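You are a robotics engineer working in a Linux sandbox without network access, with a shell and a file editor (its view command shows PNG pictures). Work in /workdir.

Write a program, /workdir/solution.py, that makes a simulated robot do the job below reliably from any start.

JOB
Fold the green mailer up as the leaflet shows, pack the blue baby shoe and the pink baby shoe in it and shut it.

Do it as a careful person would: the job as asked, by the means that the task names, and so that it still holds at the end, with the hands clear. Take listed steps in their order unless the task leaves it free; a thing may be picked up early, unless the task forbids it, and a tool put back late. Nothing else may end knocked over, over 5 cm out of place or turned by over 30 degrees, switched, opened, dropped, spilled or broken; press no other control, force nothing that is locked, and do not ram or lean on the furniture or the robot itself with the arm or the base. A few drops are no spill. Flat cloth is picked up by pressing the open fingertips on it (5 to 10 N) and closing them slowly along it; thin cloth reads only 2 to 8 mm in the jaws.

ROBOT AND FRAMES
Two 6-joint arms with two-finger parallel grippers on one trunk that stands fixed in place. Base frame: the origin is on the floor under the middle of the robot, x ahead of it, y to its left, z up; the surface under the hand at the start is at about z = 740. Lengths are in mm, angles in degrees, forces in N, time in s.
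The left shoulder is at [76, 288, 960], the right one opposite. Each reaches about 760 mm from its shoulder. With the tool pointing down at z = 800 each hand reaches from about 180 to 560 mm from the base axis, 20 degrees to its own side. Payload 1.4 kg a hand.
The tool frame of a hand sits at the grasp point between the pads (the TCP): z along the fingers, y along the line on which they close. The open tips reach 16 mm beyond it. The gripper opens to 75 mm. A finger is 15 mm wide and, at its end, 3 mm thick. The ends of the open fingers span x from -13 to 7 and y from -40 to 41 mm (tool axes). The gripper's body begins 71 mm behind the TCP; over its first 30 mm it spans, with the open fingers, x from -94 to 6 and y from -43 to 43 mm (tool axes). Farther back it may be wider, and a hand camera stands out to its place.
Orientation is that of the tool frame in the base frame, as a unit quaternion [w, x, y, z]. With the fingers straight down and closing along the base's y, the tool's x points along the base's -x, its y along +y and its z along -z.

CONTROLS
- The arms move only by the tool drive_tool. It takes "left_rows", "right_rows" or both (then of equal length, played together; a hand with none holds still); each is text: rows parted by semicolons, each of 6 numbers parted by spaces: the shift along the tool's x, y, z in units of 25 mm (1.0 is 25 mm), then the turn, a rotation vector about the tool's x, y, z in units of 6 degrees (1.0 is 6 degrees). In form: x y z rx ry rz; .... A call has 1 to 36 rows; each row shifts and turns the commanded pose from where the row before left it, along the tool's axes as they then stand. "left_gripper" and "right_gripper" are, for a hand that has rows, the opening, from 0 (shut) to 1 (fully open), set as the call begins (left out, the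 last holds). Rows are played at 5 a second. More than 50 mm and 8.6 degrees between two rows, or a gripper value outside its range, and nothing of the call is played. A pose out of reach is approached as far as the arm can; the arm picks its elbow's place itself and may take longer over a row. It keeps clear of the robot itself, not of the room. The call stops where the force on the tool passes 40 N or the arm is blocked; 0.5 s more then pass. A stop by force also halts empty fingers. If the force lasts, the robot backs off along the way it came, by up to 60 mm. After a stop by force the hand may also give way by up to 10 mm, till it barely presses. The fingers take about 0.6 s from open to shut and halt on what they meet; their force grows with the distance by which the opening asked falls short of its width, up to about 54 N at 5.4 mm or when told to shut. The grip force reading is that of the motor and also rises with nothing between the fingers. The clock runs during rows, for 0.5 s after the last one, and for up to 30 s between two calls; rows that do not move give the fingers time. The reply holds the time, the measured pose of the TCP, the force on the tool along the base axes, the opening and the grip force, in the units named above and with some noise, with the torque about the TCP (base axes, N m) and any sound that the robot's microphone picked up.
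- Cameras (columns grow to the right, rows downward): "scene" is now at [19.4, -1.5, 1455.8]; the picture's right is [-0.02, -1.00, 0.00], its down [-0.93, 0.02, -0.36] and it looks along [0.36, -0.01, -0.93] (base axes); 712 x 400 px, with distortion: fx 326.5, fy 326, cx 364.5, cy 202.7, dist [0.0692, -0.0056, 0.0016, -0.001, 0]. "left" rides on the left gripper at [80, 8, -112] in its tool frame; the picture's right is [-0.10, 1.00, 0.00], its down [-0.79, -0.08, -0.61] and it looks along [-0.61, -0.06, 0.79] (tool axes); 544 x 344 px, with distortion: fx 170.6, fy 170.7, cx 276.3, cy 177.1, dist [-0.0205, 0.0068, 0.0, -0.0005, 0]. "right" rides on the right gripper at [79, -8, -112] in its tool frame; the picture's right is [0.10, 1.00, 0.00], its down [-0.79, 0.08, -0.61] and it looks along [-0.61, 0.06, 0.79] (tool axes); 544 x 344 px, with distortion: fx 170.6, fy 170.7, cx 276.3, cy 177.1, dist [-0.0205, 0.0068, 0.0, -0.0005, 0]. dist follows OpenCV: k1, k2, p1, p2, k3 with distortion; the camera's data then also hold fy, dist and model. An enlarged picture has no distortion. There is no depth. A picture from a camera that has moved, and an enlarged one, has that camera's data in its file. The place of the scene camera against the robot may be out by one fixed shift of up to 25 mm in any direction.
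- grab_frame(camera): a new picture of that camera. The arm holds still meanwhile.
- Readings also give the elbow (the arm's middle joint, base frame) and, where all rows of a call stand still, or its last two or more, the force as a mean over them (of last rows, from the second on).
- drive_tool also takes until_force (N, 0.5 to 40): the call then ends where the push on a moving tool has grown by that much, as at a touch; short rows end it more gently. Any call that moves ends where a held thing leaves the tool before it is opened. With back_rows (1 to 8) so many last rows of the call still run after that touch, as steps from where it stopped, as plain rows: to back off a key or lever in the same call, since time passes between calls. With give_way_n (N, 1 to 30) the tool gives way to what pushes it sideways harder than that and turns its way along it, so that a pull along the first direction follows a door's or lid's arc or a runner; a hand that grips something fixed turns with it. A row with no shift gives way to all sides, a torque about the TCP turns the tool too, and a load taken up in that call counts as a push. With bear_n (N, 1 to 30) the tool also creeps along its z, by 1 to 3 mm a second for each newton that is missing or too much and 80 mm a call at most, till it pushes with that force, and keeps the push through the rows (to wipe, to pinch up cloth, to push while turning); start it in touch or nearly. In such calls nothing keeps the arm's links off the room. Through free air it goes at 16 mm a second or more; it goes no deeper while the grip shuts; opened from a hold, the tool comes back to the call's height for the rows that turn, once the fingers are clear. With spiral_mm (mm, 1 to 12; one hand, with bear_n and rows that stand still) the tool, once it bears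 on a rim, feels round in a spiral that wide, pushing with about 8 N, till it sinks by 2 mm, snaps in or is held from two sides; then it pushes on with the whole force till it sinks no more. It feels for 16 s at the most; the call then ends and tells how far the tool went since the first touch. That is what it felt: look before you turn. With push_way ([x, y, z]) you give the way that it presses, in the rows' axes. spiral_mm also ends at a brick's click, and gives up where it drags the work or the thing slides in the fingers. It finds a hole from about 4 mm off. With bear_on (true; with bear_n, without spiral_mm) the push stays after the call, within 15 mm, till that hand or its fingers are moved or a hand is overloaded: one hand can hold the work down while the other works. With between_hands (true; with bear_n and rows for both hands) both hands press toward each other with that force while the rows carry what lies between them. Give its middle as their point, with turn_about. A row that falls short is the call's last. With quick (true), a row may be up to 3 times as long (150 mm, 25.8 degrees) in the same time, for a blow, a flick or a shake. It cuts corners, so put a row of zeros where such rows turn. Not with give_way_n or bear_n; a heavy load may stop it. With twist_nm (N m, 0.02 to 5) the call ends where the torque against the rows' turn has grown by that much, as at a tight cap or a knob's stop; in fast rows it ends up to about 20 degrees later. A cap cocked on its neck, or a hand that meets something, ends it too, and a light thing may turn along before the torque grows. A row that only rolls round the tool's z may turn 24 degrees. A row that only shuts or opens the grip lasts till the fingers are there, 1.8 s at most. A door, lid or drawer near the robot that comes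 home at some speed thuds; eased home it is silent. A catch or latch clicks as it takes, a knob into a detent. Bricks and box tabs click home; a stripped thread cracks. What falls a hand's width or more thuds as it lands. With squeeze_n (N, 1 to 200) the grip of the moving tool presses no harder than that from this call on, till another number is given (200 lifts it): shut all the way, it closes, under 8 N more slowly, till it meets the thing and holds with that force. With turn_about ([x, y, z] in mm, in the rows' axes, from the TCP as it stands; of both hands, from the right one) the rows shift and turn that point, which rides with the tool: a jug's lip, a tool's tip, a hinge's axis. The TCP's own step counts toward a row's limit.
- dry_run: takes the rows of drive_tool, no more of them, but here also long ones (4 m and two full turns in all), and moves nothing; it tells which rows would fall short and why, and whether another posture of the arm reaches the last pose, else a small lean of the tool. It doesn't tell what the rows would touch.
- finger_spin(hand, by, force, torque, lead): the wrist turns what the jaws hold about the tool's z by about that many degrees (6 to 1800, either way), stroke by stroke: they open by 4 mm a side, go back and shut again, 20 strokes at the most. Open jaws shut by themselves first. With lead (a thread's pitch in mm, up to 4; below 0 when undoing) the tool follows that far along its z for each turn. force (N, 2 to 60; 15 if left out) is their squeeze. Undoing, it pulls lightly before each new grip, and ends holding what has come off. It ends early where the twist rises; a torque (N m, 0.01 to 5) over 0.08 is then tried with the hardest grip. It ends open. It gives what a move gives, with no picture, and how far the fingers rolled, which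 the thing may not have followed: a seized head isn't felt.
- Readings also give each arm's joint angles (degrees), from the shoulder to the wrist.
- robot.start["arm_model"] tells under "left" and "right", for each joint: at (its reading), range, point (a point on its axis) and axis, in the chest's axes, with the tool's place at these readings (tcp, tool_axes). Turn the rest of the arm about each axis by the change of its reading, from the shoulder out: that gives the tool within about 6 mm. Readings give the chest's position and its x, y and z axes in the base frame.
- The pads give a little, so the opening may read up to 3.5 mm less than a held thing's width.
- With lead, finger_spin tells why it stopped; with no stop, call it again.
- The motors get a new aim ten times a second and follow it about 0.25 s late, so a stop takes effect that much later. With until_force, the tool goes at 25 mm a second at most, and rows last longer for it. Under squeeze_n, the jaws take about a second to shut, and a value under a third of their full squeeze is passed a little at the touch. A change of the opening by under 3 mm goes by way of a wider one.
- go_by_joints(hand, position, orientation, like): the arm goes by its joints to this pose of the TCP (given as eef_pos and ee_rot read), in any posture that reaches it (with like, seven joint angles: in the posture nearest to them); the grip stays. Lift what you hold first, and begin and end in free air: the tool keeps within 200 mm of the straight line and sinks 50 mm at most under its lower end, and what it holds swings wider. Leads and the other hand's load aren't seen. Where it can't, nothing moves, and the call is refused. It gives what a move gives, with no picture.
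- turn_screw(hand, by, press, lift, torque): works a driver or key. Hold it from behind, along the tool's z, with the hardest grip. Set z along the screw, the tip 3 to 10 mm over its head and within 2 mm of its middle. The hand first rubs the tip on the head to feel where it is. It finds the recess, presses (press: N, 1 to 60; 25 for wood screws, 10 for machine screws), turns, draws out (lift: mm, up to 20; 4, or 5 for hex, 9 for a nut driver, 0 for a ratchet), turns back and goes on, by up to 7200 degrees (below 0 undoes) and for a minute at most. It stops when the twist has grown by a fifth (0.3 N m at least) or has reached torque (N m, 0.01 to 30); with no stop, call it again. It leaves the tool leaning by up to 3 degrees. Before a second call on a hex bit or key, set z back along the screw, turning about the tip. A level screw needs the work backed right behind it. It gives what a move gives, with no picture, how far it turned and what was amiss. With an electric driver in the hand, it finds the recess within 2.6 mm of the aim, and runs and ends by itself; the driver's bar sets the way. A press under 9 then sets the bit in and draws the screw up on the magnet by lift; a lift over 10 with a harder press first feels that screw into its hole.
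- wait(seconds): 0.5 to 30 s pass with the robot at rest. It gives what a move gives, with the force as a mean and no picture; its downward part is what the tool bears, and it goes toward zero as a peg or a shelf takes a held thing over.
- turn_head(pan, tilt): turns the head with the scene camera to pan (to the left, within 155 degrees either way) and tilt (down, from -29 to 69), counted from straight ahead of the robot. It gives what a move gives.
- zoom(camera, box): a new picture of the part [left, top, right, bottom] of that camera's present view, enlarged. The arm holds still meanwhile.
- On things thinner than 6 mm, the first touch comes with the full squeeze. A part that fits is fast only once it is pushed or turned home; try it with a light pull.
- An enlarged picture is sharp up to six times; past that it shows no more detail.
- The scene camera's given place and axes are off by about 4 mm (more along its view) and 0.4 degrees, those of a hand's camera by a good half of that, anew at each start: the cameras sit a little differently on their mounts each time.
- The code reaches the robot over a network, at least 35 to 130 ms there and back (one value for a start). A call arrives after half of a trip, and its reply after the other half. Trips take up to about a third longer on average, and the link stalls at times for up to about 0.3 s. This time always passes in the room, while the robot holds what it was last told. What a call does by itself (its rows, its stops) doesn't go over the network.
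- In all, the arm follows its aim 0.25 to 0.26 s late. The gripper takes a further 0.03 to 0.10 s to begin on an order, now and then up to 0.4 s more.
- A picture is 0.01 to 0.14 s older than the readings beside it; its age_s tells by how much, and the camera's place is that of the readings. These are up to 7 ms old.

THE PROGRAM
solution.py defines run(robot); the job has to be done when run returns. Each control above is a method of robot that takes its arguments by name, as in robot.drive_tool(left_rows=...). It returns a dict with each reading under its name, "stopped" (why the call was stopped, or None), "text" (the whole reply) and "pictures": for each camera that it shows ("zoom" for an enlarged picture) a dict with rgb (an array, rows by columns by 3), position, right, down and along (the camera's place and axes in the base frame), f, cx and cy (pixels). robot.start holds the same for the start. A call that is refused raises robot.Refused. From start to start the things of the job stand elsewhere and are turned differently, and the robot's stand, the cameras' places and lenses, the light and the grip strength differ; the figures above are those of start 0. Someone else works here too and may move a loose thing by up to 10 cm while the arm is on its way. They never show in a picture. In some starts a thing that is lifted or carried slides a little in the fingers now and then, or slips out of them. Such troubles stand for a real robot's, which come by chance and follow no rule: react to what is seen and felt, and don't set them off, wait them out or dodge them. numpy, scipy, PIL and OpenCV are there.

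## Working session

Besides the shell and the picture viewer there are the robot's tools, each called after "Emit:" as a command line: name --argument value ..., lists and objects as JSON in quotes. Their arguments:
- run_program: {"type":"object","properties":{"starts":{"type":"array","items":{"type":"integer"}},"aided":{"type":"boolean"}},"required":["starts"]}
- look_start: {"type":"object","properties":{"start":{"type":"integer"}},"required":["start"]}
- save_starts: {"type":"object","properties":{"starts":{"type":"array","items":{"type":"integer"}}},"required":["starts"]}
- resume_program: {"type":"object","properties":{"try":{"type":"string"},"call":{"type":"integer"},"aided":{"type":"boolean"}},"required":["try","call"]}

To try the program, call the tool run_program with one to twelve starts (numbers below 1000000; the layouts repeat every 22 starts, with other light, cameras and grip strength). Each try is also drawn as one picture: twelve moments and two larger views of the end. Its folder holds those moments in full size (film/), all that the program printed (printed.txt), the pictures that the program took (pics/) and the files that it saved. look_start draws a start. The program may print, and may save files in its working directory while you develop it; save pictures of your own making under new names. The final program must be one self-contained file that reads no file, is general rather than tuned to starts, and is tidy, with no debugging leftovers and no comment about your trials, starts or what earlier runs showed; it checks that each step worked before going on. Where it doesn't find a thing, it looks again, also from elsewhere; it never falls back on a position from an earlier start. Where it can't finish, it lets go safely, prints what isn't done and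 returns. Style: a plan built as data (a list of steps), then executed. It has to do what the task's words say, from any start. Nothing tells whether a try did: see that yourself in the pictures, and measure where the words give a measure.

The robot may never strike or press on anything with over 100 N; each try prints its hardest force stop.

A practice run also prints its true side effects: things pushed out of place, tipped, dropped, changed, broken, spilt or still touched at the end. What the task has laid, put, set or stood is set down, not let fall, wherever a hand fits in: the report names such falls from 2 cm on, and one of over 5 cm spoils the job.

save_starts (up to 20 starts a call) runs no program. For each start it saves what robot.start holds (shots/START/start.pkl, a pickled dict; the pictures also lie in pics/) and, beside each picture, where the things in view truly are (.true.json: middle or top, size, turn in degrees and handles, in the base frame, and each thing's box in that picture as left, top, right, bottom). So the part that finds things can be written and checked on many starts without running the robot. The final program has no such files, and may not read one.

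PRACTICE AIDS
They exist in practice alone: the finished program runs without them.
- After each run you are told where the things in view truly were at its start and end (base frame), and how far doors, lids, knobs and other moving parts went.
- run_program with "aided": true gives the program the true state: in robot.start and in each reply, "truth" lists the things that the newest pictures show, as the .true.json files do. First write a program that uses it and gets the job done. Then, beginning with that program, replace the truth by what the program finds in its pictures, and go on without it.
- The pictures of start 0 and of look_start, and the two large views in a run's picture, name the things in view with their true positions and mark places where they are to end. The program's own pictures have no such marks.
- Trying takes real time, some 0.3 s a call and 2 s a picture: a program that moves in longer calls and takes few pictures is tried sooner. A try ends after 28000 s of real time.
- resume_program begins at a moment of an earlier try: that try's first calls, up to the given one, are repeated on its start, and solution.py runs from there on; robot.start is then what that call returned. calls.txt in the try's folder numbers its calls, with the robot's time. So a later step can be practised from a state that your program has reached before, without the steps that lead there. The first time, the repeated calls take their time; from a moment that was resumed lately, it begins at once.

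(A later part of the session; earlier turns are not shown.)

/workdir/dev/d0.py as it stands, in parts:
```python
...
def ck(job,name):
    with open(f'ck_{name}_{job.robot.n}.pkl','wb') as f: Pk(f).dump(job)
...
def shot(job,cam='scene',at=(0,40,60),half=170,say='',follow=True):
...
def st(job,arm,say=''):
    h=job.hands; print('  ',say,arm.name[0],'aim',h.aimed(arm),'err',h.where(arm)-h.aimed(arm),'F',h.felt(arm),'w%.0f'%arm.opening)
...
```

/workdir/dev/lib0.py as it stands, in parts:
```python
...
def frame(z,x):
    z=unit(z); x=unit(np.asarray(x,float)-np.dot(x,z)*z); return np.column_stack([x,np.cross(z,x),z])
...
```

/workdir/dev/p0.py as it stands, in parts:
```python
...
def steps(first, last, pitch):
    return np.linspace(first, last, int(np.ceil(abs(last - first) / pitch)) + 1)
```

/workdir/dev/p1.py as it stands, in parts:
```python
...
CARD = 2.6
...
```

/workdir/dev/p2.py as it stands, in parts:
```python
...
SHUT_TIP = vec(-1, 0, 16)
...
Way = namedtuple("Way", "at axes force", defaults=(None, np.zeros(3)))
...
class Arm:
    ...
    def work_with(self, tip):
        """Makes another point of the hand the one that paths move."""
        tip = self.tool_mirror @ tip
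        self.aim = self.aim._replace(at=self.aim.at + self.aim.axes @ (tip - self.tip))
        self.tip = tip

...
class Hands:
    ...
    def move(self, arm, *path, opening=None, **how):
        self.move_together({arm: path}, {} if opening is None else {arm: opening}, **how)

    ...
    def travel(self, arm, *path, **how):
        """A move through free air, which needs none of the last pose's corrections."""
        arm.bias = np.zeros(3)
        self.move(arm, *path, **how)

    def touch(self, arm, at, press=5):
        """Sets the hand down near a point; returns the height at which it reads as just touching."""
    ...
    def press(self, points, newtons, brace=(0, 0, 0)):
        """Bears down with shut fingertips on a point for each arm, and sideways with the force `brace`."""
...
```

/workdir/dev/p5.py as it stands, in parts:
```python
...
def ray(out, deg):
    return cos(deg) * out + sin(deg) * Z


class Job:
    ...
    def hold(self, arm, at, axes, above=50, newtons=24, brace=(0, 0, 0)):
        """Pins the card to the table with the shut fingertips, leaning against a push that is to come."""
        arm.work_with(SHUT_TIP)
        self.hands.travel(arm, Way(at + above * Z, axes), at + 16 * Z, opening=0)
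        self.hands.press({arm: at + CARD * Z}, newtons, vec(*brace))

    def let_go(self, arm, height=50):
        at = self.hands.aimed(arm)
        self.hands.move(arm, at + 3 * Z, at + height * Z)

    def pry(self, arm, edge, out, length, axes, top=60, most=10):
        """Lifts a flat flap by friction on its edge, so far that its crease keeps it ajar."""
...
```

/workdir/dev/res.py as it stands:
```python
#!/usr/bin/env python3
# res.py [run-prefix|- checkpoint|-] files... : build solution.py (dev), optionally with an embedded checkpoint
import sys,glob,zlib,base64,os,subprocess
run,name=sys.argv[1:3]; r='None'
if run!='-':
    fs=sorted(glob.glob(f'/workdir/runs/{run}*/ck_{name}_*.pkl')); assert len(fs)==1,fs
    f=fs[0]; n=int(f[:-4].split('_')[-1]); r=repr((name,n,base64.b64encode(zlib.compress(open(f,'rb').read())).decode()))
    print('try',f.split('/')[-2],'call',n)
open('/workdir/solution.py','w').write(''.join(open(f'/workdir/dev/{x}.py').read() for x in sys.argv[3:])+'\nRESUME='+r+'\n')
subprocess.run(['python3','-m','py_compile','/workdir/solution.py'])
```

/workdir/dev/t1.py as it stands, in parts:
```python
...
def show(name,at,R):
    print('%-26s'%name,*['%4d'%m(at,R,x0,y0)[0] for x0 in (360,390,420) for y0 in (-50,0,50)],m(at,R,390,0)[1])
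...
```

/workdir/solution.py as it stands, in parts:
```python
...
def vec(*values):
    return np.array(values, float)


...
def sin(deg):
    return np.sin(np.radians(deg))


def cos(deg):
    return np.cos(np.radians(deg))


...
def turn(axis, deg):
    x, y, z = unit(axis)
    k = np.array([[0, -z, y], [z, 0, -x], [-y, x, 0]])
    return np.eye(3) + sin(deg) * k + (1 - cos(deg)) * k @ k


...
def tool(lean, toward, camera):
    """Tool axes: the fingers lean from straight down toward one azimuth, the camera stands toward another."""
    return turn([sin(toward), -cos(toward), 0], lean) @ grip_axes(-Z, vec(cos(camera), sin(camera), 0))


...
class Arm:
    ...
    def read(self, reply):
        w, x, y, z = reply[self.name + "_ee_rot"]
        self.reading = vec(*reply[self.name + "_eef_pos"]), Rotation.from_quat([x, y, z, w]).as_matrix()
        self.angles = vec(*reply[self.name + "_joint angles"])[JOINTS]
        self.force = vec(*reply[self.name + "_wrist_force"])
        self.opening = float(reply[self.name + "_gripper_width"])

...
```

```bash
cd /workdir; ls; cat dev/p3.py; cat dev/t1.py dev/t2.py dev/t3.py dev/t4.py dev/geo.py dev/last.sh dev/mont.py
```

```text
__pycache__
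dev
pics
runs
shots
solution.py
start0

# ---------------------------------------------------------------- pictures

CARD_TINT = vec(0.63, -0.06)  # log(green / red) and log(green / blue) of the card, less those of the table


class Picture:
    """A picture with its camera's place (base frame)."""

    def __init__(self, shot, wood=None):
        self.rgb = shot["rgb"].astype(np.float32)
        self.eye = vec(*shot["position"])
        self.axes = Rotation.from_matrix(np.array([shot["right"], shot["down"], shot["along"]], float).T).as_matrix()
        self.focal = vec(shot["f"], shot.get("fy") or shot["f"])
        self.centre = vec(shot["cx"], shot["cy"])
        self.dist = np.zeros(5) if shot.get("dist") is None else vec(*shot["dist"])
        self.size = vec(*self.rgb.shape[1::-1])
        self.logs = np.log(cv2.GaussianBlur(self.rgb, (0, 0), 0.8) + 4)
        tint = self.logs[..., [1]] - self.logs[..., [0, 2]]
        woody = (tint[..., 0] < -0.08) & (tint[..., 1] > 0.15) & (tint[..., 1] < 0.6)
        self.wood = np.median(tint[woody], 0) if woody.mean() > 0.05 else vec(-0.2, 0.32) if wood is None else wood
        self.tint = (tint - self.wood).astype(np.float32)
        self.green = cv2.GaussianBlur(self.rgb[..., 1] - float(np.exp(self.wood[0])) * self.rgb[..., 0], (0, 0), 0.6)

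    def project(self, points):
        local = (points - self.eye) @ self.axes
        depth = np.maximum(local[..., 2], 1e-3)
        x, y = np.clip(local[..., 0] / depth, -2.5, 2.5), np.clip(local[..., 1] / depth, -2.5, 2.5)
        k1, k2, p1, p2, k3 = self.dist
        r2 = x * x + y * y
        k = 1 + r2 * (k1 + r2 * (k2 + r2 * k3))
        bent = [x * k + 2 * p1 * x * y + p2 * (r2 + 2 * x * x), y * k + p1 * (r2 + 2 * y * y) + 2 * p2 * x * y]
        return self.centre + self.focal * np.stack(bent, -1)

    def shows(self, pixels, margin=2):
        return ((pixels > margin) & (pixels < self.size - 1 - margin)).all(-1)

    def sample(self, image, pixels):
        flat = pixels.reshape(-1, 2)
        padded = np.pad(flat, ((0, -len(flat) % 1024), (0, 0))).reshape(-1, 1024, 2).astype(np.float32)
        values = cv2.remap(image, padded, None, cv2.INTER_LINEAR, borderMode=cv2.BORDER_REPLICATE)
        return values.reshape(-1, *image.shape[2:])[:len(flat)].reshape(*pixels.shape[:-1], *image.shape[2:])

    def across(self, points, along, out):
        """Where rim points show, the direction across the rim in the picture, and the pixels that a mm makes there."""
        pixels = self.project(points)
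        tangent = self.project(points + along) - pixels
        normal = tangent[:, ::-1] * [1, -1] / (np.linalg.norm(tangent, axis=1)[:, None] + 1e-9)
        normal *= np.where(((self.project(points + out) - pixels) * normal).sum(1) < 0, -1, 1)[:, None]
        return pixels, normal, self.focal[0] / np.maximum((points - self.eye) @ self.axes[:, 2], 1)

    def card_edges(self, points, along, out, reach):
        """Seeks, across each rim point and up to `reach` mm off, where card ends and table begins."""
        pixels, normal, scale = self.across(points, along, out)
        span = max(3, int(reach * np.median(scale))) + 3
        offsets = np.arange(-span, span + 0.1, 0.5)
        probes = pixels[:, None] + normal[:, None] * offsets[:, None]
        green, tint = self.sample(self.green, probes), self.sample(self.tint, probes)
        edge = is_card(tint[:, :-12]) & is_table(tint[:, 12:]) & self.shows(probes[:, :-12]) & self.shows(probes[:, 12:])
        first = ((green[:, 4:-8] - green[:, 8:-4] + 1) * edge).argmax(1)
        rows = np.arange(len(points))
        slope = green[rows[:, None], first[:, None] + np.arange(13)]
        level = (slope[:, 0] + slope[:, -1]) / 2
        last = np.clip((slope < level[:, None]).argmax(1), 1, 12)
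        high, low = slope[rows, last - 1], slope[rows, last]
        offset = offsets[first] + 0.5 * (last - 1 + np.clip((high - level) / np.maximum(high - low, 1e-6), 0, 1))
        found = edge[rows, first]
        return points[found], (pixels + normal * offset[:, None])[found], (normal / scale[:, None])[found]


def is_card(tint):
    return (np.abs(tint[..., 0] - CARD_TINT[0]) < 0.2) & (np.abs(tint[..., 1] - CARD_TINT[1]) < 0.13)


def is_table(tint):
    return (np.abs(tint[..., 0]) < 0.11) & (np.abs(tint[..., 1]) < 0.14)


def fit_outline(picture, mailer, freedom, reaches):
    """The small turn and shift (about the mailer's middle) that lay its outline on the one in the picture.

    freedom lists which of the shifts along x, y, z and turns about them may change. Returns the turn, the shift
    and the number of rim points that agree.
    """
    def motion(values):
        full = np.zeros(6)
        full[list(freedom)] = values
        rot = rotmat(full[3:] / 200)
        return rot, mailer.origin + full[:3] - rot @ mailer.origin

    def misses(values):
        rot, shift = motion(values)
        return np.r_[((picture.project(own @ rot.T + shift) - pixels) * normals).sum(1), 0.02 * values]

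    points, along, out = mailer.silhouette(picture.eye)
    values = np.zeros(len(freedom))
    for reach in reaches:
        rot, shift = motion(values)
        found, pixels, normals = picture.card_edges(points @ rot.T + shift, along @ rot.T, out @ rot.T, reach)
        own = (found - shift) @ rot
        values = least_squares(misses, values, loss="cauchy", f_scale=reach / 6).x
    return *motion(values), int((np.abs(misses(values)[:len(own)]) < 1.5).sum())


class TopView:
    """The table as the scene camera shows it, laid out on a grid of the base frame."""
    CELL = 4.0
    XS, YS = np.arange(40, 960, CELL), np.arange(-800, 800, CELL)

    def __init__(self, picture):
        x, y = np.meshgrid(self.XS, self.YS, indexing="ij")
        self.points = np.stack([x, y, np.full_like(x, TABLE_Z)], -1)
        pixels = picture.project(self.points)
        self.seen = picture.shows(pixels)
        self.tint = picture.sample(picture.tint, pixels)
        self.light = picture.sample(picture.logs[..., 1], pixels)
        self.card, self.table = is_card(self.tint) & self.seen, is_table(self.tint) & self.seen

    @classmethod
    def stamp(cls, yaw, half=90):
        """The flat blank, turned, as a mask around the middle cell."""
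        mask = np.zeros((2 * half + 1,) * 2, np.uint8)
        for panel in PANELS.values():
            corners = (panel.outline @ turn(Z, yaw).T)[:, 1::-1] / cls.CELL + half
            cv2.fillPoly(mask, [np.round(corners * 16).astype(np.int32)], 1, shift=4)
        return mask

    @staticmethod
    def overlap(field, stamp):
        return cv2.filter2D(field.astype(np.float32), -1, stamp.astype(np.float32), borderType=cv2.BORDER_CONSTANT)

    def find_blank(self):
        """The pose of the flat blank that covers most card and least table, and the share of it that shows as card."""
        field, best = self.card * 1.0 - self.table, (-np.inf,)
        for yaw in range(-180, 180, 4):
            stamp = self.stamp(yaw)
            scores = self.overlap(field, stamp) / stamp.sum()
            i, j = np.unravel_index(scores.argmax(), scores.shape)
            best = max(best, (scores[i, j], self.XS[i], self.YS[j], yaw))
        return Mailer(*best[1:]), best[0]

import pickle
exec(open('/workdir/dev/p0.py').read()); exec(open('/workdir/dev/p2.py').read())
np.set_printoptions(precision=0, suppress=True, linewidth=200)
S=pickle.load(open('/workdir/shots/12/start.pkl','rb'))
ch=Chain(S['arm_model']['right'],vec(*S['chest position']))
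print(ch.limits.T); q0=vec(*S['right_joint angles'])[JOINTS]; p,R,P,W=ch.forward(q0); print(P, p, (P-p)@R)
def m(at,R,x0,y0,tip=SHUT_TIP):
    B=turn(Z,-90); p=vec(x0,y0,740)+B@vec(*at)-B@R@tip; best=-99,None
    for j6 in (-60,60):
        q,mm=ch.inverse(p,B@R,np.r_[q0[:5],j6])
        if mm>best[0] or best[1] is None: best=mm,q
    return best
def show(name,at,R):
    print('%-26s'%name,*['%4d'%m(at,R,x0,y0)[0] for x0 in (360,390,420) for y0 in (-50,0,50)],m(at,R,390,0)[1])
if __name__=='__main__':
  show('pry inner',(228,0,0),tool(15,180,-90))
  for l in (25,30,40): show('under inner %d'%l,(245,0,8),tool(l,180,-90))
  show('raise inner',(88,-35,135),tool(10,180,-90))
  show('pry wing edge',(128,200,0),tool(15,180,-90))
  show('pry wing edge l2',(128,200,0),tool(25,127,-90))
  show('pry wing curve',(115,178,0),tool(15,143,-127))
  show('pry wing curve20',(115,178,0),tool(22,143,-127))
  for a in (0,45,90,115): show('wing lift %d'%a,(128,63.7+135*cos(a),135*sin(a)),tool(45,180,-90))
  for a in (0,45,90,115): show('wing lift b %d'%a,(128,63.7+135*cos(a),135*sin(a)),tool(45,160,-110))
  show('pry front',(40,-125,0),tool(12,90,0))
  show('push front',(40,-40,50),tool(15,90,0))
  show('holder',(50,-30,0),tool(45,180,0))
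  show('holder',(50,-30,0),tool(30,180,-90))
  for l in (40,55): 
    for at in ((135,75,40),(85,15,40),(62,22,40)): show('back ear %d'%l,at,tool(l,180,0))
  for at in ((135,-75,40),(85,-15,40),(62,-22,40)): show('front ear',at,tool(40,180,0))
  for at in ((135,75,150),(77,15,150),(60,20,150)): show('wing push',at,tool(55,180,0))
  for f in (0,45,90,120):
    Q=turn(U,f); show('tuck pinch %d'%f,vec(55,63.7,196)+Q@vec(0,0,35),Q@grip_axes(vec(-cos(30),0,-sin(30)),Z))
  for f in (0,45,90,120):
    Q=turn(U,f); show('tuck pinch- %d'%f,vec(55,63.7,196)+Q@vec(0,0,35),Q@grip_axes(vec(-cos(30),0,-sin(30)),-Z))
  show('tuck top',(0,63.7,235),tool(0,90,0))
  show('tuck behind',(0,70,250),tool(0,90,0))
import json,time,pickle
for f in ('p0','p1','p2','p3'): exec(open(f'/workdir/dev/{f}.py').read())
np.set_printoptions(precision=1, suppress=True, linewidth=200)
def load(f):
    c=json.load(open(f[:-4]+'.json')); c['rgb']=cv2.imread(f)[:,:,::-1].copy(); return Picture(c)
def save(im,f='/workdir/pics/m.png'): cv2.imwrite(f,np.ascontiguousarray(im[:,:,::-1]))
exec(open('/workdir/dev/t2.py').read())
for n in range(20):
    c=load(f'/workdir/shots/{n}/pics/000_scene.png'); T={t['name']:t for t in json.load(open(f'/workdir/shots/{n}/pics/000_scene.true.json'))['things']}['green mailer']
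    t=time.time(); m,s=TopView(c).find_blank(); R,sh,k=fit_outline(c,m,(0,1,2,5),(15,8,5))
    o=R@m.origin+sh
    print(n,'%.2f'%s,vec(m.x,m.y,m.yaw)-vec(*T['centre'][:2],T['yaw']),o-vec(*T['centre'][:2],740),'%.1f'%wrap(m.yaw+np.degrees(rotvec(R)[2])-T['yaw']),k,'%.1fs'%(time.time()-t))
exec(open('/workdir/dev/t2.py').read())
ims=[]
for n in range(20):
    c=load(f'/workdir/shots/{n}/pics/000_scene.png'); T={t['name']:t for t in json.load(open(f'/workdir/shots/{n}/pics/000_scene.true.json'))['things']}['green mailer']
    m,s=TopView(c).find_blank(); R,sh,k=fit_outline(c,m,(0,1,2,5),(15,8,5)); o=R@m.origin+sh
    c.eye=c.eye+vec(*T['centre'][:2],740)-o
    t=TopView(c); lab,k=ndimage.label(ndimage.binary_opening(t.table,iterations=2)); sz=np.bincount(lab.ravel()); big=(sz>600); big[0]=False; top=big[lab]
    first=np.where(top.any(0),top.argmax(0),999); ok=(np.abs(t.YS)<450)&(first<999)
    print(n,'front',t.XS[0]+4*np.percentile(first[ok],[5,15,30]),'left',t.YS[np.where(top[:120].any(0))[0].max()])
    im=c.sample(c.rgb,c.project(t.points)); im[top]=im[top]*0.7+[0,0,70]; ims.append(im[::-1,::-1].astype(np.uint8))
save(np.vstack([np.hstack(ims[i:i+4]) for i in range(0,20,4)]))
from scipy.spatial import ConvexHull
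def boxp(x0,x1,y0,y1,z0,z1): return np.array([[x,y,z] for x in (x0,x1) for y in (y0,y1) for z in (z0,z1)],float)
def cyl(c,r,z0,z1,n=10): return np.array([[c[0]+r*np.cos(a),c[1]+r*np.sin(a),z] for a in np.arange(n)*2*np.pi/n for z in (z0,z1)])
def hand_parts(w,h):
    P={}
    for s,n in ((1,'f+'),(-1,'f-')):
        prof=[(16,-7,5,2.5),(-8,-28,6,8),(-56,-70,6,27),(-68,-78,6,27)]
        for k,(a,b) in enumerate(zip(prof,prof[1:])):
            P[n+str(k)]=np.array([[x,s*(w/2+y),z] for z,x0,x1,t in (a,b) for x in (x0,x1) for y in (0,t)],float)
    P['body']=boxp(-94,6,-max(43,w/2+27),max(43,w/2+27),-80,-68)
    P['body2']=boxp(-88,0,-43,43,-101,-80)
    P['motor']=cyl((-44,0),30,-185,-101)
    y=8 if h=='left' else -8
    Rc=rot([0,1,0],-37.7)
    P['cam']=boxp(-14,14,-14,14,-26,2)@Rc.T+A(80,y,-112)
    P['stalk']=np.r_[boxp(-16,-15,-4,4,-137,-127),boxp(80,81,y-4,y+4,-127,-117)]
    return P
def edges(pts):
    H=ConvexHull(pts,qhull_options='QJ'); E=set()
    for i,(s,nb) in enumerate(zip(H.simplices,H.neighbors)):
        for k in range(3):
            if H.equations[i,:3]@H.equations[nb[k],:3]<0.999: E.add(tuple(sorted(np.delete(s,k))))
    return E
#!/bin/bash
# last.sh cols width [first-call-number]  : montage of the newest run's pictures
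cd /workdir; d=$(ls -d runs/* | tail -1); fs=""
for f in $d/pics/*.png; do n=$(basename $f | cut -d_ -f1); if [ $((10#$n)) -ge ${3:-3} ]; then fs="$fs $f"; fi; done
dev/mont.py $1 $2 $fs; tail -1 $d/calls.txt; date
#!/usr/bin/env python3
import sys,glob
from PIL import Image,ImageDraw
# mont.py cols width files...
c=int(sys.argv[1]); w=int(sys.argv[2]); fs=[f for a in sys.argv[3:] for f in sorted(glob.glob(a))]
ims=[Image.open(f).convert('RGB') for f in fs]
ims=[i.resize((w,int(i.height*w/i.width)),Image.LANCZOS) for i in ims]
h=max(i.height for i in ims)
W=Image.new('RGB',(w*c,h*((len(ims)+c-1)//c)))
for k,(i,f) in enumerate(zip(ims,fs)):
    ImageDraw.Draw(i).text((3,3),f.split('/')[-1],fill=(255,255,0)); W.paste(i,(w*(k%c),h*(k//c)))
W.save('/workdir/pics/m.png'); print(W.size,len(fs))
```

View /workdir/start0/pics/000_scene.png

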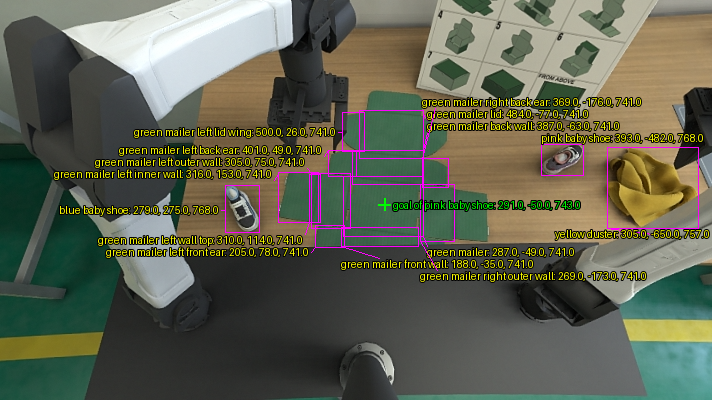

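```bash
cd /workdir/runs; ls | tail -8; ls 032* 033* | head -40; for r in 032 033; do echo == $r; f=$(ls $r*/*.py | head -1); sed -n '/^def experiment/,/^RESUME/p' $f | grep -v '^RESUME' | cut -c1-220; done; nproc; free -g | head -2
```

```text
030_start12
031_start12
032_start12
033_start12
034_start12
035_start12
036_start12
037_start12
032_start12:
calls.txt
ck_back_103.pkl
ck_flat_14.pkl
ck_inner_48.pkl
ck_pried_82.pkl
ck_wing_65.pkl
film
film.png
pics
printed.txt
solution.py

033_start12:
calls.txt
ck_back_106.pkl
ck_front_126.pkl
film
film.png
pics
printed.txt
solution.py
== 032
def experiment(job,at):
    h=job.hands; L,R=h.both
    if at is None:
        job.robot.turn_head(pan=0,tilt=60); job.park(); shot(job,half=300)
        T=tool(28,180,-90); p=vec(75,0,CARD)
        h.move_together({a:[Way(p+90*U+120*Z,T),p+14*Z] for a in h.both},{L:0,R:0})
        h.press({L:p,R:p},10)
        for a in h.both: st(job,a)
        for k in range(2):
            job.slide(Mailer(402,0,-90),h.both); shot(job)
        h.move_together({a:[h.aimed(a)+4*Z,p+60*Z+90*U] for a in h.both})
        shot(job,half=300); ck(job,'flat')
    for a in (R,L):
        o=h.other(a); T=tool(7,180,-90)
        h.travel(a,Way(vec(260,0,90),T))
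        job.hold(o,vec(-110,0,0),tool(40,180,-90),brace=(-2,0,0)); shot(job,half=300)
        job.pry(a,vec(236.8,0,0),U,73,T); 
        job.let_go(o,60); h.move(o,vec(100,0,100)); shot(job,half=300)
    ck(job,'inner')
    h.travel(L,vec(200,100,120))
    job.hold(R,vec(0,185,0),tool(38,125,-80),above=90,brace=(-2,0,0)); shot(job,half=300)
    T=turn(V,7)@turn(Z,-8)@tool(22,90,-90)
    h.travel(L,Way(vec(170,190,90),T))
    job.pry(L,vec(139.5,203,0),U,62.5,T,top=50)
    h.move(L,vec(170,150,110)); job.let_go(R,60); shot(job,half=300); ck(job,'wing')
    job.hold(R,vec(-45,50,0),tool(45,190,-60),above=70,brace=(0,-4,0)); shot(job,half=300)
    T=tool(7,90,0)
    h.travel(L,Way(vec(120,-140,90),T))
    job.pry(L,vec(60,-136,0),-V,72.3,T)
    h.move(L,vec(170,-100,120)); job.let_go(R,40); shot(job,half=300)
    ck(job,'pried')
    job.hold(R,vec(50,-40,0),tool(38,145,-35),above=40,newtons=16); shot(job,half=300)
    T=tool(50,160,-110); L.work_with(SHUT_TIP)
    h.travel(L,Way(vec(170,150,120),T),vec(155,210,25),opening=0)
    f=h.touch(L,vec(152,210,3)); print('floor',f)
    h.move(L,vec(152,210,f+2),vec(122,210,f+2),pace=8,rest=1); st(job,L)
    def arc(a):
        k=np.clip(a/25,0,1); return Way(vec(122-14*k,63.7,0)+148*ray(V,a),tool(50+18*k,160+10*k,-110+10*k))
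    for a,b in ((2,90),(90,105),(105,120)):
        h.move(L,*[arc(x) for x in steps(a,b,6)],pace=15,rest=1); shot(job,half=250,follow=False)
    h.move(L,*[arc(x) for x in steps(120,70,6)],pace=15); shot(job,half=250)
    h.move(L,arc(70).at+60*U,pace=15); shot(job,half=250); ck(job,'back')

== 033
def experiment(job,at):
    h=job.hands; L,R=h.both
    shot(job,half=300); back(job,120); ck(job,'back')
    job.let_go(R,30); job.hold(R,vec(55,10,0),tool(40,175,-5),above=30,newtons=20); shot(job,half=300)
    front(job,108); ck(job,'front')

2
               total        used        free      shared  buff/cache   available
Mem:               3           0           3           0           0           3
```

```bash
cd /workdir/runs; sed -n '/^def back/,/^def experiment/p' 033*/solution.py | cut -c1-220; cat 033*/printed.txt | cut -c1-160; cd ../dev; cat > /tmp/a.py <<'E'
exec(open('t1.py').read().split('if __name__')[0])
def B(a,lam,u,l=150):
    show('back2 a%d lam%d u%d'%(a,lam,u),vec(u,63.7,0)+l*(cos(a)*V+sin(a)*Z),turn(U,min(a,90)-90)@tool(lam,180,-90))
for lam in (45,60,75):
    for a in (35,60,90,155): B(a,lam,75)
show('back low',(40,10,25),tool(30,180,-90))
show('back low',(40,10,25),tool(30,150,-90))
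for l in (40,45): show('holder open',(152,0,0),tool(l,180,0))
for a in (30,90,155): show('front2',vec(30,-63.7,0)+58*(-cos(a)*V+sin(a)*Z),tool(15,90,0))
E
python3 /tmp/a.py | tail -19
```

```text
def back(job,top):
    h=job.hands; L,R=h.both
    job.hold(R,vec(50,-40,0),tool(38,145,-35),above=40,newtons=20); shot(job,half=300)
    T=tool(62,165,-105); L.work_with(lower_pad(T,75))
    h.travel(L,Way(vec(170,150,120),T),vec(155,210,25),opening=75)
    f=h.touch(L,vec(152,210,2)); print('floor',f)
    h.move(L,vec(152,210,f+1),vec(114,210,f+1),pace=8,rest=1); st(job,L)
    def arc(a): return Way(vec(114-6*min(a/20,1),63.7,0)+146*ray(V,a),turn(-T[:,2],a/2)@T)
    for a,b in ((2,45),(50,90),(90,105),(105,top)):
        h.move(L,*[arc(x) for x in steps(a,b,6)],pace=15,rest=1); shot(job,half=250,follow=False)
    h.move(L,*[arc(x) for x in steps(top,75,6)],pace=15); shot(job,half=250)
    h.move(L,arc(75).at-70*T[:,2],pace=15); shot(job,half=250)
def front(job,top):
    h=job.hands; L,R=h.both
    T=tool(18,90,0); L.work_with(lower_pad(T,40))
    h.travel(L,Way(vec(130,-150,120),T),vec(60,-148,30),opening=40)
    f=h.touch(L,vec(60,-146,0)); print('floor',f)
    c=vec(60,-63.7,1.3); now=h.frame.folds['front']
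    def arc(a): return Way(c+72*ray(-V,a)+min(8,72*sin(a)-1)*T[:,2],None,-4*max(0,1-a/70)*ray(-V,a))
    h.move(L,vec(60,-140,f+1),arc(now),pace=4,rest=1); st(job,L)
    for a,b in ((now,45),(50,90),(90,top)):
        h.move(L,*[arc(x) for x in steps(a,b,6)],pace=10,rest=1); st(job,L); shot(job,half=250,follow=False)
    h.move(L,*[arc(x) for x in steps(top,75,6)],pace=10); h.move(L,arc(75).at+40*Z,vec(160,-100,130)); shot(job,half=250)
def experiment(job,at):
 [83]  402,2,-89  fro=5 Linn=15 Lwin=14 
 [88]  404,4,-89  fro=5 Linn=15 Rinn=14 
floor -4.519646220091554
    l aim [114.  210.   -3.5] err [2.1 1.  0.1] F [2.2 3.1 2.6] w75
 [96]  405,4,-89 tilt1 bac=34 fro=5 Lwin=32 lid=7 Rinn=14 
 [98]  405,5,-89  bac=83 fro=5 Lwin=29 lid=6 Rinn=14 
 [100]  405,5,-89  bac=100 fro=5 Lwin=28 lid=6 Rinn=14 
 [102]  404,6,-88  bac=107 fro=5 Lwin=48 lid=3 Rinn=14 tuc=-1 
 [104]  405,6,-88  bac=68 fro=5 Lwin=28 lid=2 Rinn=14 tuc=-1 
 [106]  405,6,-88  bac=45 fro=5 Linn=15 Lwin=22 Rinn=14 
 [111]  405,6,-88  bac=45 fro=5 Lwin=22 Rinn=14 
floor -0.43505828474908415
    l aim [  60.  -133.6    2.6] err [-1.  -0.   2.6] F [ 1.3 -3.6 -0.6] w40
    l aim [  60.  -112.1   44.6] err [-3.4  2.4 -0.1] F [-2.3  1.1 -0.7] w40
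 [119]  410,8,-91  bac=44 fro=6 Rinn=14 
    l aim [ 60.  -61.2  65.7] err [-4.3  1.6  1.7] F [ 2.  -2.3  0. ] w40
 [121]  410,8,-91  bac=44 fro=6 Rinn=14 
    l aim [ 60.  -39.   62.2] err [-4.3  2.7  2.1] F [ 2.4 -2.5  0.2] w40
 [123]  410,8,-91  bac=44 fro=6 Linn=15 Rinn=14 
 [126]  410,8,-91  bac=44 fro=6 Linn=15 Rinn=14 
back2 a35 lam45 u75         -99  -99  -99  -99  -99  -99  -99  -99  -99 [  8.  89.  15. 105.  38.  19.]
back2 a60 lam45 u75         -99  -99  -99  -99  -99  -99  -99  -99  -99 [ 9. 81. 14. 92. 39. 23.]
back2 a90 lam45 u75          38   44   46   33   40   45   28   34   38 [12. 40. 80. 48. 46. 17.]
back2 a155 lam45 u75         38   38   41   43   45   48   43   45   47 [ 18.  26. 129.   9.  48.  24.]
back2 a35 lam60 u75         -99  -99  -99  -99  -99  -99  -99  -99  -99 [ 5. 93. 15. 88. 22. 38.]
back2 a60 lam60 u75         -99  -99  -99  -99  -99  -99  -99  -99  -99 [ 7. 78. 29. 86. 27. 18.]
back2 a90 lam60 u75          28   29   31   28   29   31   28   29   30 [ 9. 41. 87. 37. 31. 17.]
back2 a155 lam60 u75         28   30   34   28   30   34   28   29   33 [ 13.  32. 133.  -5.  32.  24.]
back2 a35 lam75 u75         -99  -99  -99  -99  -99  -99  -99  -99  -99 [ 5. 96. 15. 66.  8. 57.]
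back2 a60 lam75 u75         -17   11   11  -99  -99   11  -99  -99  -99 [ 5. 92.  8. 87. 13. 23.]
back2 a90 lam75 u75          12   14   18   12   14   17   12   14   17 [ 6. 44. 94. 19. 16. 24.]
back2 a155 lam75 u75         13   16   22   13   15   21   13   15   20 [  9.  42. 136. -29.  18.  32.]
back low                     59   61   62   59   60   62   56   57   56 [24. 44. 98. 25. 63. 27.]
back low                     47   53   60   55   60   67   63   68   74 [ 28.  34. 114.   5.  75.  32.]
holder open                  31   43   46   31   42   50   30   41   50 [ 11.  34. 121.  15.  51. -76.]
holder open                  27   41   45   27   40   45   27   39   45 [  9.  35. 122.  14.  46. -78.]
front2                       45   57   54   49   60   53   53   59   52 [ 62.  31. 114.  28. 103. -29.]
front2                       53   54   47   58   53   46   57   52   45 [ 55.  32. 105.  35. 102. -36.]
front2                       60   58   51   62   56   49   60   54   46 [ 49.  42.  97.  31. 101. -42.]
```

```bash
cd /workdir/dev
cat > e.py <<'E'
def lower_pad(T,w): return SHUT_TIP+(w/2+1)*V*(-np.sign(T[2,1]))
def hold2(job,arm,at,axes,above=40,newtons=26,opening=70):
    h=job.hands; arm.work_with(SHUT_TIP)
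    h.travel(arm,Way(at+above*Z,axes),at+16*Z,opening=opening)
    h.press({arm:at+CARD*Z},newtons,vec(0,0,0))
def back1(job,top):
    h=job.hands; L,R=h.both
    job.hold(R,vec(50,-20,0),tool(38,160,-20),above=40,newtons=20); shot(job,half=300)
    T=tool(62,165,-105); L.work_with(lower_pad(T,75))
    h.travel(L,Way(vec(170,150,120),T),vec(155,210,25),opening=75)
    f=h.touch(L,vec(152,210,2))
    h.move(L,vec(152,210,f+1),vec(114,210,f+1),pace=8,rest=1)
    def arc(a): return Way(vec(114-6*min(a/20,1),63.7,0)+146*ray(V,a),turn(-T[:,2],a/2)@T)
    h.move(L,*[arc(x) for x in steps(2,top,6)],pace=15,rest=1); shot(job,half=250,follow=False)
    h.move(L,*[arc(x) for x in steps(top,45,6)],pace=15)
    h.move(L,arc(45).at-70*T[:,2],pace=15); job.let_go(R); shot(job,half=250)
def back2(job,top,hold):
    h=job.hands; L,R=h.both; L.work_with(SHUT_TIP)
    def arc(a):
        f=lambda xs,ys: np.interp(a,xs,ys)
        return Way(vec(f((80,110),(100,55)),63.7,0)+f((110,145),(146,90))*ray(V,a)+7*ray(V,a-90),tool(f((85,130),(68,35)),175,-95))
    now=h.frame.folds['back']-12
    h.travel(L,arc(now)._replace(at=arc(now).at+70*U),opening=0)
    for a,b in ((now,90),(95,125),(130,top)):
        h.move(L,*[arc(x) for x in steps(a,b,6)],pace=15,rest=1); shot(job,half=250,follow=False)
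    job.robot.wait(seconds=hold)
    h.move(L,*[arc(x) for x in steps(top,80,6)],pace=15); h.move(L,arc(80).at+80*U); shot(job,half=250)
def front2(job,top,hold):
    h=job.hands; L,R=h.both; L.work_with(SHUT_TIP)
    def arc(a):
        k=max(0,1-a/60)
        return Way(vec(30,-63.7,1.3)+(58+12*k)*ray(-V,a)+4*ray(-V,a-90)-11*k*Z,tool(np.interp(a,(30,120),(16,3)),90,0),-2*k*ray(-V,a)+3*ray(-V,a+90))
    now=h.frame.folds['front']
    h.travel(L,vec(180,0,160),Way(vec(130,-150,120),arc(now).axes),arc(now).at+vec(0,-25,50),arc(now).at-20*V,opening=0)
    for a,b in ((now,90),(95,125),(130,top)):
        h.move(L,*[arc(x) for x in steps(a,b,8)],pace=12,rest=1); shot(job,half=250,follow=False)
    job.robot.wait(seconds=hold)
    h.move(L,*[arc(x) for x in steps(top,75,8)],pace=12); h.move(L,arc(75).at+50*Z,vec(160,-100,130)); shot(job,half=250)
def experiment(job,at):
    h=job.hands; L,R=h.both
    job.hold(R,vec(-45,50,0),tool(45,190,-60),above=40,brace=(0,-4,0)); shot(job,half=300)
    T=tool(7,90,0)
    h.travel(L,Way(vec(120,-140,90),T))
    job.pry(L,vec(60,-136,0),-V,72.3,T,top=70)
    h.move(L,vec(170,-100,120)); job.let_go(R,40); shot(job,half=300); ck(job,'front1')
    back1(job,95); ck(job,'back1')
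    hold2(job,R,vec(150,0,0),tool(43,180,0),above=60); st(job,R); shot(job,half=250)
    back2(job,155,10); ck(job,'back2')
    front2(job,152,10); ck(job,'front2')
E
./res.py 032 pried p0 p1 p2 p3 p5 d0 e
```

```text
try 032_start12 call 82
```

Emit:
resume_program --try "032_start12" --call 82 --aided true

```text
start 12: the program ran to its end; ended at 194 s after 40 calls; force stops 0; side effects: shoe mailer right side is still touched; picture: runs/038_start12/film.png
truly, at the start (base frame, mm): green mailer middle [386.0, -37.0, 741.0], turned -80.0 degrees; blue baby shoe middle [400.0, 349.0, 768.0], turned -22.0 degrees; green mailer inside top [390.0, -37.0, 743.0], turned -80.0 degrees; pink baby shoe middle [468.0, -381.0, 768.0], turned -26.0 degrees; green mailer right front ear middle [309.0, -167.0, 741.0], turned to -0.0 degrees (shut 90.0, open 0.0); green mailer left wall top middle [356.0, 125.0, 741.0], turned to 0.0 degrees (shut 90.0, open 0.0); green mailer left inner wall middle [349.0, 163.0, 741.0], turned to 0.0 degrees (shut 90.0, open 0.0); green mailer left outer wall middle [363.0, 86.0, 741.0], turned to -0.0 degrees (shut 90.0, open 0.0); green mailer left front ear middle [268.0, 57.0, 741.0], turned to -0.0 degrees (shut 90.0, open 0.0); green mailer front wall middle [288.0, -55.0, 741.0], turned to 0.0 degrees (shut 90.0, open 0.0); green mailer right outer wall middle [409.0, -160.0, 741.0], turned to 0.0 degrees (shut 90.0, open 0.0); green mailer right wall top middle [416.0, -199.0, 741.0], turned to 0.0 degrees (shut 90.0, open 0.0); green mailer right inner wall middle [423.0, -238.0, 741.0], turned to 0.0 degrees (shut 90.0, open 0.0); green mailer left back ear middle [463.0, 93.0, 741.0], turned to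 0.0 degrees (shut 90.0, open 0.0); green mailer right back ear middle [504.0, -131.0, 741.0], turned to 0.0 degrees (shut 90.0, open 0.0); green mailer back wall middle [485.0, -19.0, 741.0], turned to -0.0 degrees (shut 90.0, open 0.0)
truly, at the end (base frame, mm): green mailer middle [402.0, 3.0, 742.0], turned -89.0 degrees; blue baby shoe middle [400.0, 349.0, 768.0], turned -22.0 degrees; green mailer inside top [406.0, 3.0, 743.0], turned -89.0 degrees; pink baby shoe middle [468.0, -381.0, 768.0], turned -26.0 degrees; green mailer right wall top middle [405.0, -162.0, 741.0], turned to 1.1 degrees (shut 90.0, open 0.0); green mailer right inner wall middle [406.0, -200.0, 751.0], turned to 13.7 degrees (shut 90.0, open 0.0); green mailer right outer wall middle [404.0, -122.0, 741.0], turned to -0.1 degrees (shut 90.0, open 0.0); green mailer right back ear middle [497.0, -110.0, 762.0], turned to 0.1 degrees (shut 90.0, open 0.0); green mailer left lid wing middle [572.0, 109.0, 825.0], turned to 15.9 degrees (shut 90.0, open 0.0); green mailer right front ear middle [310.0, -113.0, 760.0], turned to 0.0 degrees (shut 90.0, open 0.0); green mailer left back ear middle [493.0, 118.0, 762.0], turned to 0.1 degrees (shut 90.0, open 0.0); green mailer lid middle [577.0, 6.0, 819.0], turned to 0.3 degrees (shut 90.0, open 0.0); green mailer back wall middle [496.0, 4.0, 762.0], turned to 34.6 degrees (shut 90.0, open 0.0); green mailer front wall middle [308.0, 1.0, 761.0], turned to 32.0 degrees (shut 90.0, open 0.0); green mailer right lid wing middle [580.0, -99.0, 819.0], turned to 0.2 degrees (shut 90.0, open 0.0); green mailer tuck flap middle [655.0, 7.0, 873.0], turned to 0.1 degrees (shut 90.0, open 0.0)
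truly, parts that move: green mailer right front ear turns from 90 (shut) to 0 (open) degrees: -0 at the start, -0 to -0 on the way, 0 at the end; green mailer left wall top turns from 90 (shut) to 0 (open) degrees: 0 at the start, -0.1 to 0 on the way, -0.1 at the end; green mailer left inner wall turns from 90 (shut) to 0 (open) degrees: 0 at the start, 0 to 15.1 on the way, 15.1 at the end; green mailer left outer wall turns from 90 (shut) to 0 (open) degrees: -0 at the start, -0 to -0 on the way, 0 at the end; green mailer left front ear turns from 90 (shut) to 0 (open) degrees: -0 at the start, -0 to -0 on the way, 0 at the end; green mailer front wall turns from 90 (shut) to 0 (open) degrees: 0 at the start, 0 to 67.5 on the way, 32 at the end; green mailer right outer wall turns from 90 (shut) to 0 (open) degrees: 0 at the start, -0.1 to 0 on the way, -0.1 at the end; green mailer right wall top turns from 90 (shut) to 0 (open) degrees: 0 at the start, -0.1 to 1.1 on the way, 1.1 at the end
 [87]  402,2,-89  fro=5 Linn=15 Lwin=14 
   push l aim [  60.  -134.    -1.2] err [ 3.5 -1.1 -0.5] F [-1.3 -8.7  4.3] w60
   pried l aim [ 60.  -87.7  64.9] err [ 4.3 -4.2 -4.7] F [ 1.5 -6.5  1.2] w60
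 [99]  402,2,-89  fro=32 Linn=15 Lwin=14 
 [103]  402,2,-89  fro=32 Linn=15 Rinn=14 
 [112]  402,2,-89  bac=90 fro=32 Lwin=29 lid=6 Rinn=14 
 [116]  402,3,-89  bac=35 fro=32 Lwin=16 Rinn=14 
    r aim [150.    0.    5.7] err [ 3.7 -2.3 -3.7] F [ 4.3  1.1 23.8] w70
 [121]  402,3,-89  bac=35 fro=32 Lwin=16 Rinn=14 Rtop=1 
FAILED the left hand cannot reach [588. 172. 813.] ['back2:694', 'travel:385', 'move:322', 'move_together:330', 'follow:345']
    l aim [146.8 141.  167.5] err [-2.4  0.1 -5.6] F [ 0.9  3.9 -0.2] w75
    r aim [150.    0.    5.7] err [ 3.7 -2.3 -3.7] F [ 4.3  1.1 23.8] w70
 [122]  402,3,-89  bac=35 fro=32 Lwin=16 Rinn=14 Rtop=1
```

```bash
cd /workdir/dev; cat > /tmp/a.py <<'E'
exec(open('t1.py').read().split('if __name__')[0])
for lam in (62,70):
  for tw in (165,158):
    for a,u in ((23,165),(23,100),(45,100),(70,100)): show('a%d lam%d u%d %d'%(a,lam,u,tw),vec(u,63.7,0)+146*(cos(a)*V+sin(a)*Z),tool(lam,tw,tw+90))
E
python3 /tmp/a.py | tail -16
```

```text
a23 lam62 u165 165           26   28   30   26   28   30  -99   25   30 [-3. 71. 55. 33. 30. 24.]
a23 lam62 u100 165           28   31   34   28   31   34   28   31   33 [ 4. 68. 62. 19. 33. 36.]
a45 lam62 u100 165           28   31   34   28   31   34   28   31   34 [ 4. 55. 77. 17. 33. 36.]
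a70 lam62 u100 165           28   31   35   28   31   35   28   31   34 [ 4. 41. 95. 12. 34. 37.]
a23 lam62 u165 158           28   31   34   28   31   34   28   31   34 [-3. 63. 72. 14. 33. 36.]
a23 lam62 u100 158           32   35   39   32   35   39   32   35   38 [ 4. 62. 76.  2. 37. 46.]
a45 lam62 u100 158           31   35   40   32   35   39   32   35   39 [ 4. 50. 88.  2. 38. 46.]
a70 lam62 u100 158           31   36   41   31   35   40   31   35   39 [  5.  36. 105.  -1.  38.  47.]
a23 lam70 u165 165           18   20   23   18   20   23  -99   20   23 [-5. 72. 60. 22. 22. 28.]
a23 lam70 u100 165           21   24   28   21   24   28   21   24   27 [ 3. 69. 67.  4. 26. 43.]
a45 lam70 u100 165           21   24   28   21   24   28   21   24   28 [ 3. 56. 82.  2. 26. 43.]
a70 lam70 u100 165           20   24   29   20   24   29   21   24   28 [  3.  42. 101.  -3.  27.  44.]
a23 lam70 u165 158           20   24   28   21   24   28   21   24   28 [-5. 65. 77. -1. 26. 43.]
a23 lam70 u100 158           25   29   34   25   29   33   25   29   33 [  3.  65.  80. -14.  32.  54.]
a45 lam70 u100 158           25   29   34   25   29   34   25   29   33 [  3.  52.  93. -15.  32.  54.]
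a70 lam70 u100 158           24   30   35   25   29   35   25   29   34 [  3.  39. 110. -19.  32.  54.]
```

```bash
cd /workdir/dev; python3 - <<'E'
s=open('e.py').read()
s=s.replace("tool(f((85,130),(68,35)),175,-95))","tool(f((85,130),(68,35)),f((60,90),(160,178)),f((60,90),(-110,-92))))")
i=s.index("    job.hold(R,vec(-45,50,0)"); j=s.index("    hold2(job,R,vec(150")
s=s[:i]+s[j:]
open('e.py','w').write(s)
E
./res.py 038 back1 p0 p1 p2 p3 p5 d0 e
```

```text
try 038_start12 call 116
```

Emit:
resume_program --try "038_start12" --call 116 --aided true

```text
start 12: the program ran to its end; ended at 251 s after 27 calls; force stops 0; side effects: shoe mailer right side is still touched; picture: runs/039_start12/film.png
truly, at the start (base frame, mm): green mailer middle [386.0, -37.0, 741.0], turned -80.0 degrees; blue baby shoe middle [400.0, 349.0, 768.0], turned -22.0 degrees; green mailer inside top [390.0, -37.0, 743.0], turned -80.0 degrees; pink baby shoe middle [468.0, -381.0, 768.0], turned -26.0 degrees; green mailer right front ear middle [309.0, -167.0, 741.0], turned to -0.0 degrees (shut 90.0, open 0.0); green mailer left wall top middle [356.0, 125.0, 741.0], turned to 0.0 degrees (shut 90.0, open 0.0); green mailer left inner wall middle [349.0, 163.0, 741.0], turned to 0.0 degrees (shut 90.0, open 0.0); green mailer left outer wall middle [363.0, 86.0, 741.0], turned to -0.0 degrees (shut 90.0, open 0.0); green mailer left front ear middle [268.0, 57.0, 741.0], turned to -0.0 degrees (shut 90.0, open 0.0); green mailer front wall middle [288.0, -55.0, 741.0], turned to 0.0 degrees (shut 90.0, open 0.0); green mailer right outer wall middle [409.0, -160.0, 741.0], turned to 0.0 degrees (shut 90.0, open 0.0); green mailer right wall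 top middle [416.0, -199.0, 741.0], turned to 0.0 degrees (shut 90.0, open 0.0); green mailer right inner wall middle [423.0, -238.0, 741.0], turned to 0.0 degrees (shut 90.0, open 0.0); green mailer left back ear middle [463.0, 93.0, 741.0], turned to 0.0 degrees (shut 90.0, open 0.0); green mailer right back ear middle [504.0, -131.0, 741.0], turned to 0.0 degrees (shut 90.0, open 0.0); green mailer back wall middle [485.0, -19.0, 741.0], turned to -0.0 degrees (shut 90.0, open 0.0)
truly, at the end (base frame, mm): green mailer middle [405.0, 4.0, 742.0], turned -90.0 degrees; blue baby shoe middle [400.0, 349.0, 768.0], turned -22.0 degrees; green mailer inside top [409.0, 4.0, 743.0], turned -90.0 degrees; pink baby shoe middle [468.0, -381.0, 768.0], turned -26.0 degrees; green mailer right wall top middle [406.0, -160.0, 741.0], turned to 2.4 degrees (shut 90.0, open 0.0); green mailer right inner wall middle [406.0, -198.0, 752.0], turned to 13.7 degrees (shut 90.0, open 0.0); green mailer right outer wall middle [406.0, -121.0, 741.0], turned to -0.1 degrees (shut 90.0, open 0.0); green mailer right back ear middle [477.0, -109.0, 776.0], turned to -1.1 degrees (shut 90.0, open 0.0); green mailer right front ear middle [337.0, -110.0, 776.0], turned to -1.1 degrees (shut 90.0, open 0.0); green mailer left front ear middle [336.0, 118.0, 776.0], turned to -1.1 degrees (shut 90.0, open 0.0); green mailer right lid wing middle [498.0, -99.0, 875.0], turned to -9.2 degrees (shut 90.0, open 0.0); green mailer left inner wall middle [404.0, 207.0, 751.0], turned to 15.0 degrees (shut 90.0, open 0.0); green mailer back wall middle [476.0, 5.0, 778.0], turned to 79.4 degrees (shut 90.0, open 0.0); green mailer left wall top middle [405.0, 169.0, 742.0], turned to -0.1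 degrees (shut 90.0, open 0.0); green mailer front wall middle [337.0, 4.0, 777.0], turned to 82.8 degrees (shut 90.0, open 0.0); green mailer left outer wall middle [405.0, 129.0, 742.0], turned to 0.0 degrees (shut 90.0, open 0.0)
truly, parts that move: green mailer right front ear turns from 90 (shut) to 0 (open) degrees: -0 at the start, -7 to -0 on the way, -1.1 at the end; green mailer left wall top turns from 90 (shut) to 0 (open) degrees: 0 at the start, -0.1 to 0 on the way, -0.1 at the end; green mailer left inner wall turns from 90 (shut) to 0 (open) degrees: 0 at the start, 0 to 15.1 on the way, 15 at the end; green mailer left outer wall turns from 90 (shut) to 0 (open) degrees: -0 at the start, -0.6 to -0 on the way, 0 at the end; green mailer left front ear turns from 90 (shut) to 0 (open) degrees: -0 at the start, -7 to -0 on the way, -1.1 at the end; green mailer front wall turns from 90 (shut) to 0 (open) degrees: 0 at the start, 0 to 139.8 on the way, 82.8 at the end; green mailer right outer wall turns from 90 (shut) to 0 (open) degrees: 0 at the start, -0.3 to 0.1 on the way, -0.1 at the end; green mailer right wall top turns from 90 (shut) to 0 (open) degrees: 0 at the start, -0.1 to 2.5 on the way, 2.4 at the end
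    r aim [150.    0.    5.7] err [ 3.6 -2.9 -4.1] F [ 4.9 -1.1 26.5] w70
 [121]  402,3,-89  bac=34 fro=32 Lwin=16 Rinn=14 Rtop=1 
 [124]  402,3,-89  bac=87 Lwin=18 lid=4 RBear=-1 Rinn=14 Rtop=2 
 [126]  402,3,-89  bac=124 Lwin=16 lid=6 RBear=-1 Rinn=14 Rtop=2 
 [128]  402,3,-89  bac=139 fro=32 LBear=-4 Lwin=16 lid=-2 RBear=-5 Rinn=14 Rtop=2 Rwin=-21 
 [132]  402,3,-89  bac=132 LBear=-1 Linn=15 Lwin=16 lid=2 RBear=-1 Rinn=14 Rtop=2 Rwin=-10 
 [135]  405,4,-90  bac=79 fro=88 LBear=-1 RBear=-1 Rinn=14 Rtop=2 Rwin=-9 
 [137]  405,4,-90  bac=79 fro=120 LBear=-1 Lwin=16 lid=1 RBear=-1 Rinn=14 Rtop=2 
 [139]  405,4,-90  bac=79 fro=138 LBear=-1 LFear=-3 lid=1 RBear=-1 RFear=-4 Rinn=14 Rtop=2 
 [143]  405,4,-90  bac=79 fro=83 LFear=-1 Linn=15 RBear=-1 RFear=-1 Rinn=14 Rtop=2 Rwin=-9
```

```bash
cd /workdir; ls runs/039*/pics | tr '\n' ' '; dev/last.sh 3 500 0
```

```text
145_zoom.json 145_zoom.png 151_zoom.json 151_zoom.png 154_zoom.json 154_zoom.png 157_zoom.json 157_zoom.png 159_zoom.json 159_zoom.png 164_zoom.json 164_zoom.png 168_zoom.json 168_zoom.png 170_zoom.json 170_zoom.png 172_zoom.json 172_zoom.png 177_zoom.json 177_zoom.png (1500, 1116) 10
143 251.1 s zoom
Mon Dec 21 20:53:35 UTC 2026
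```

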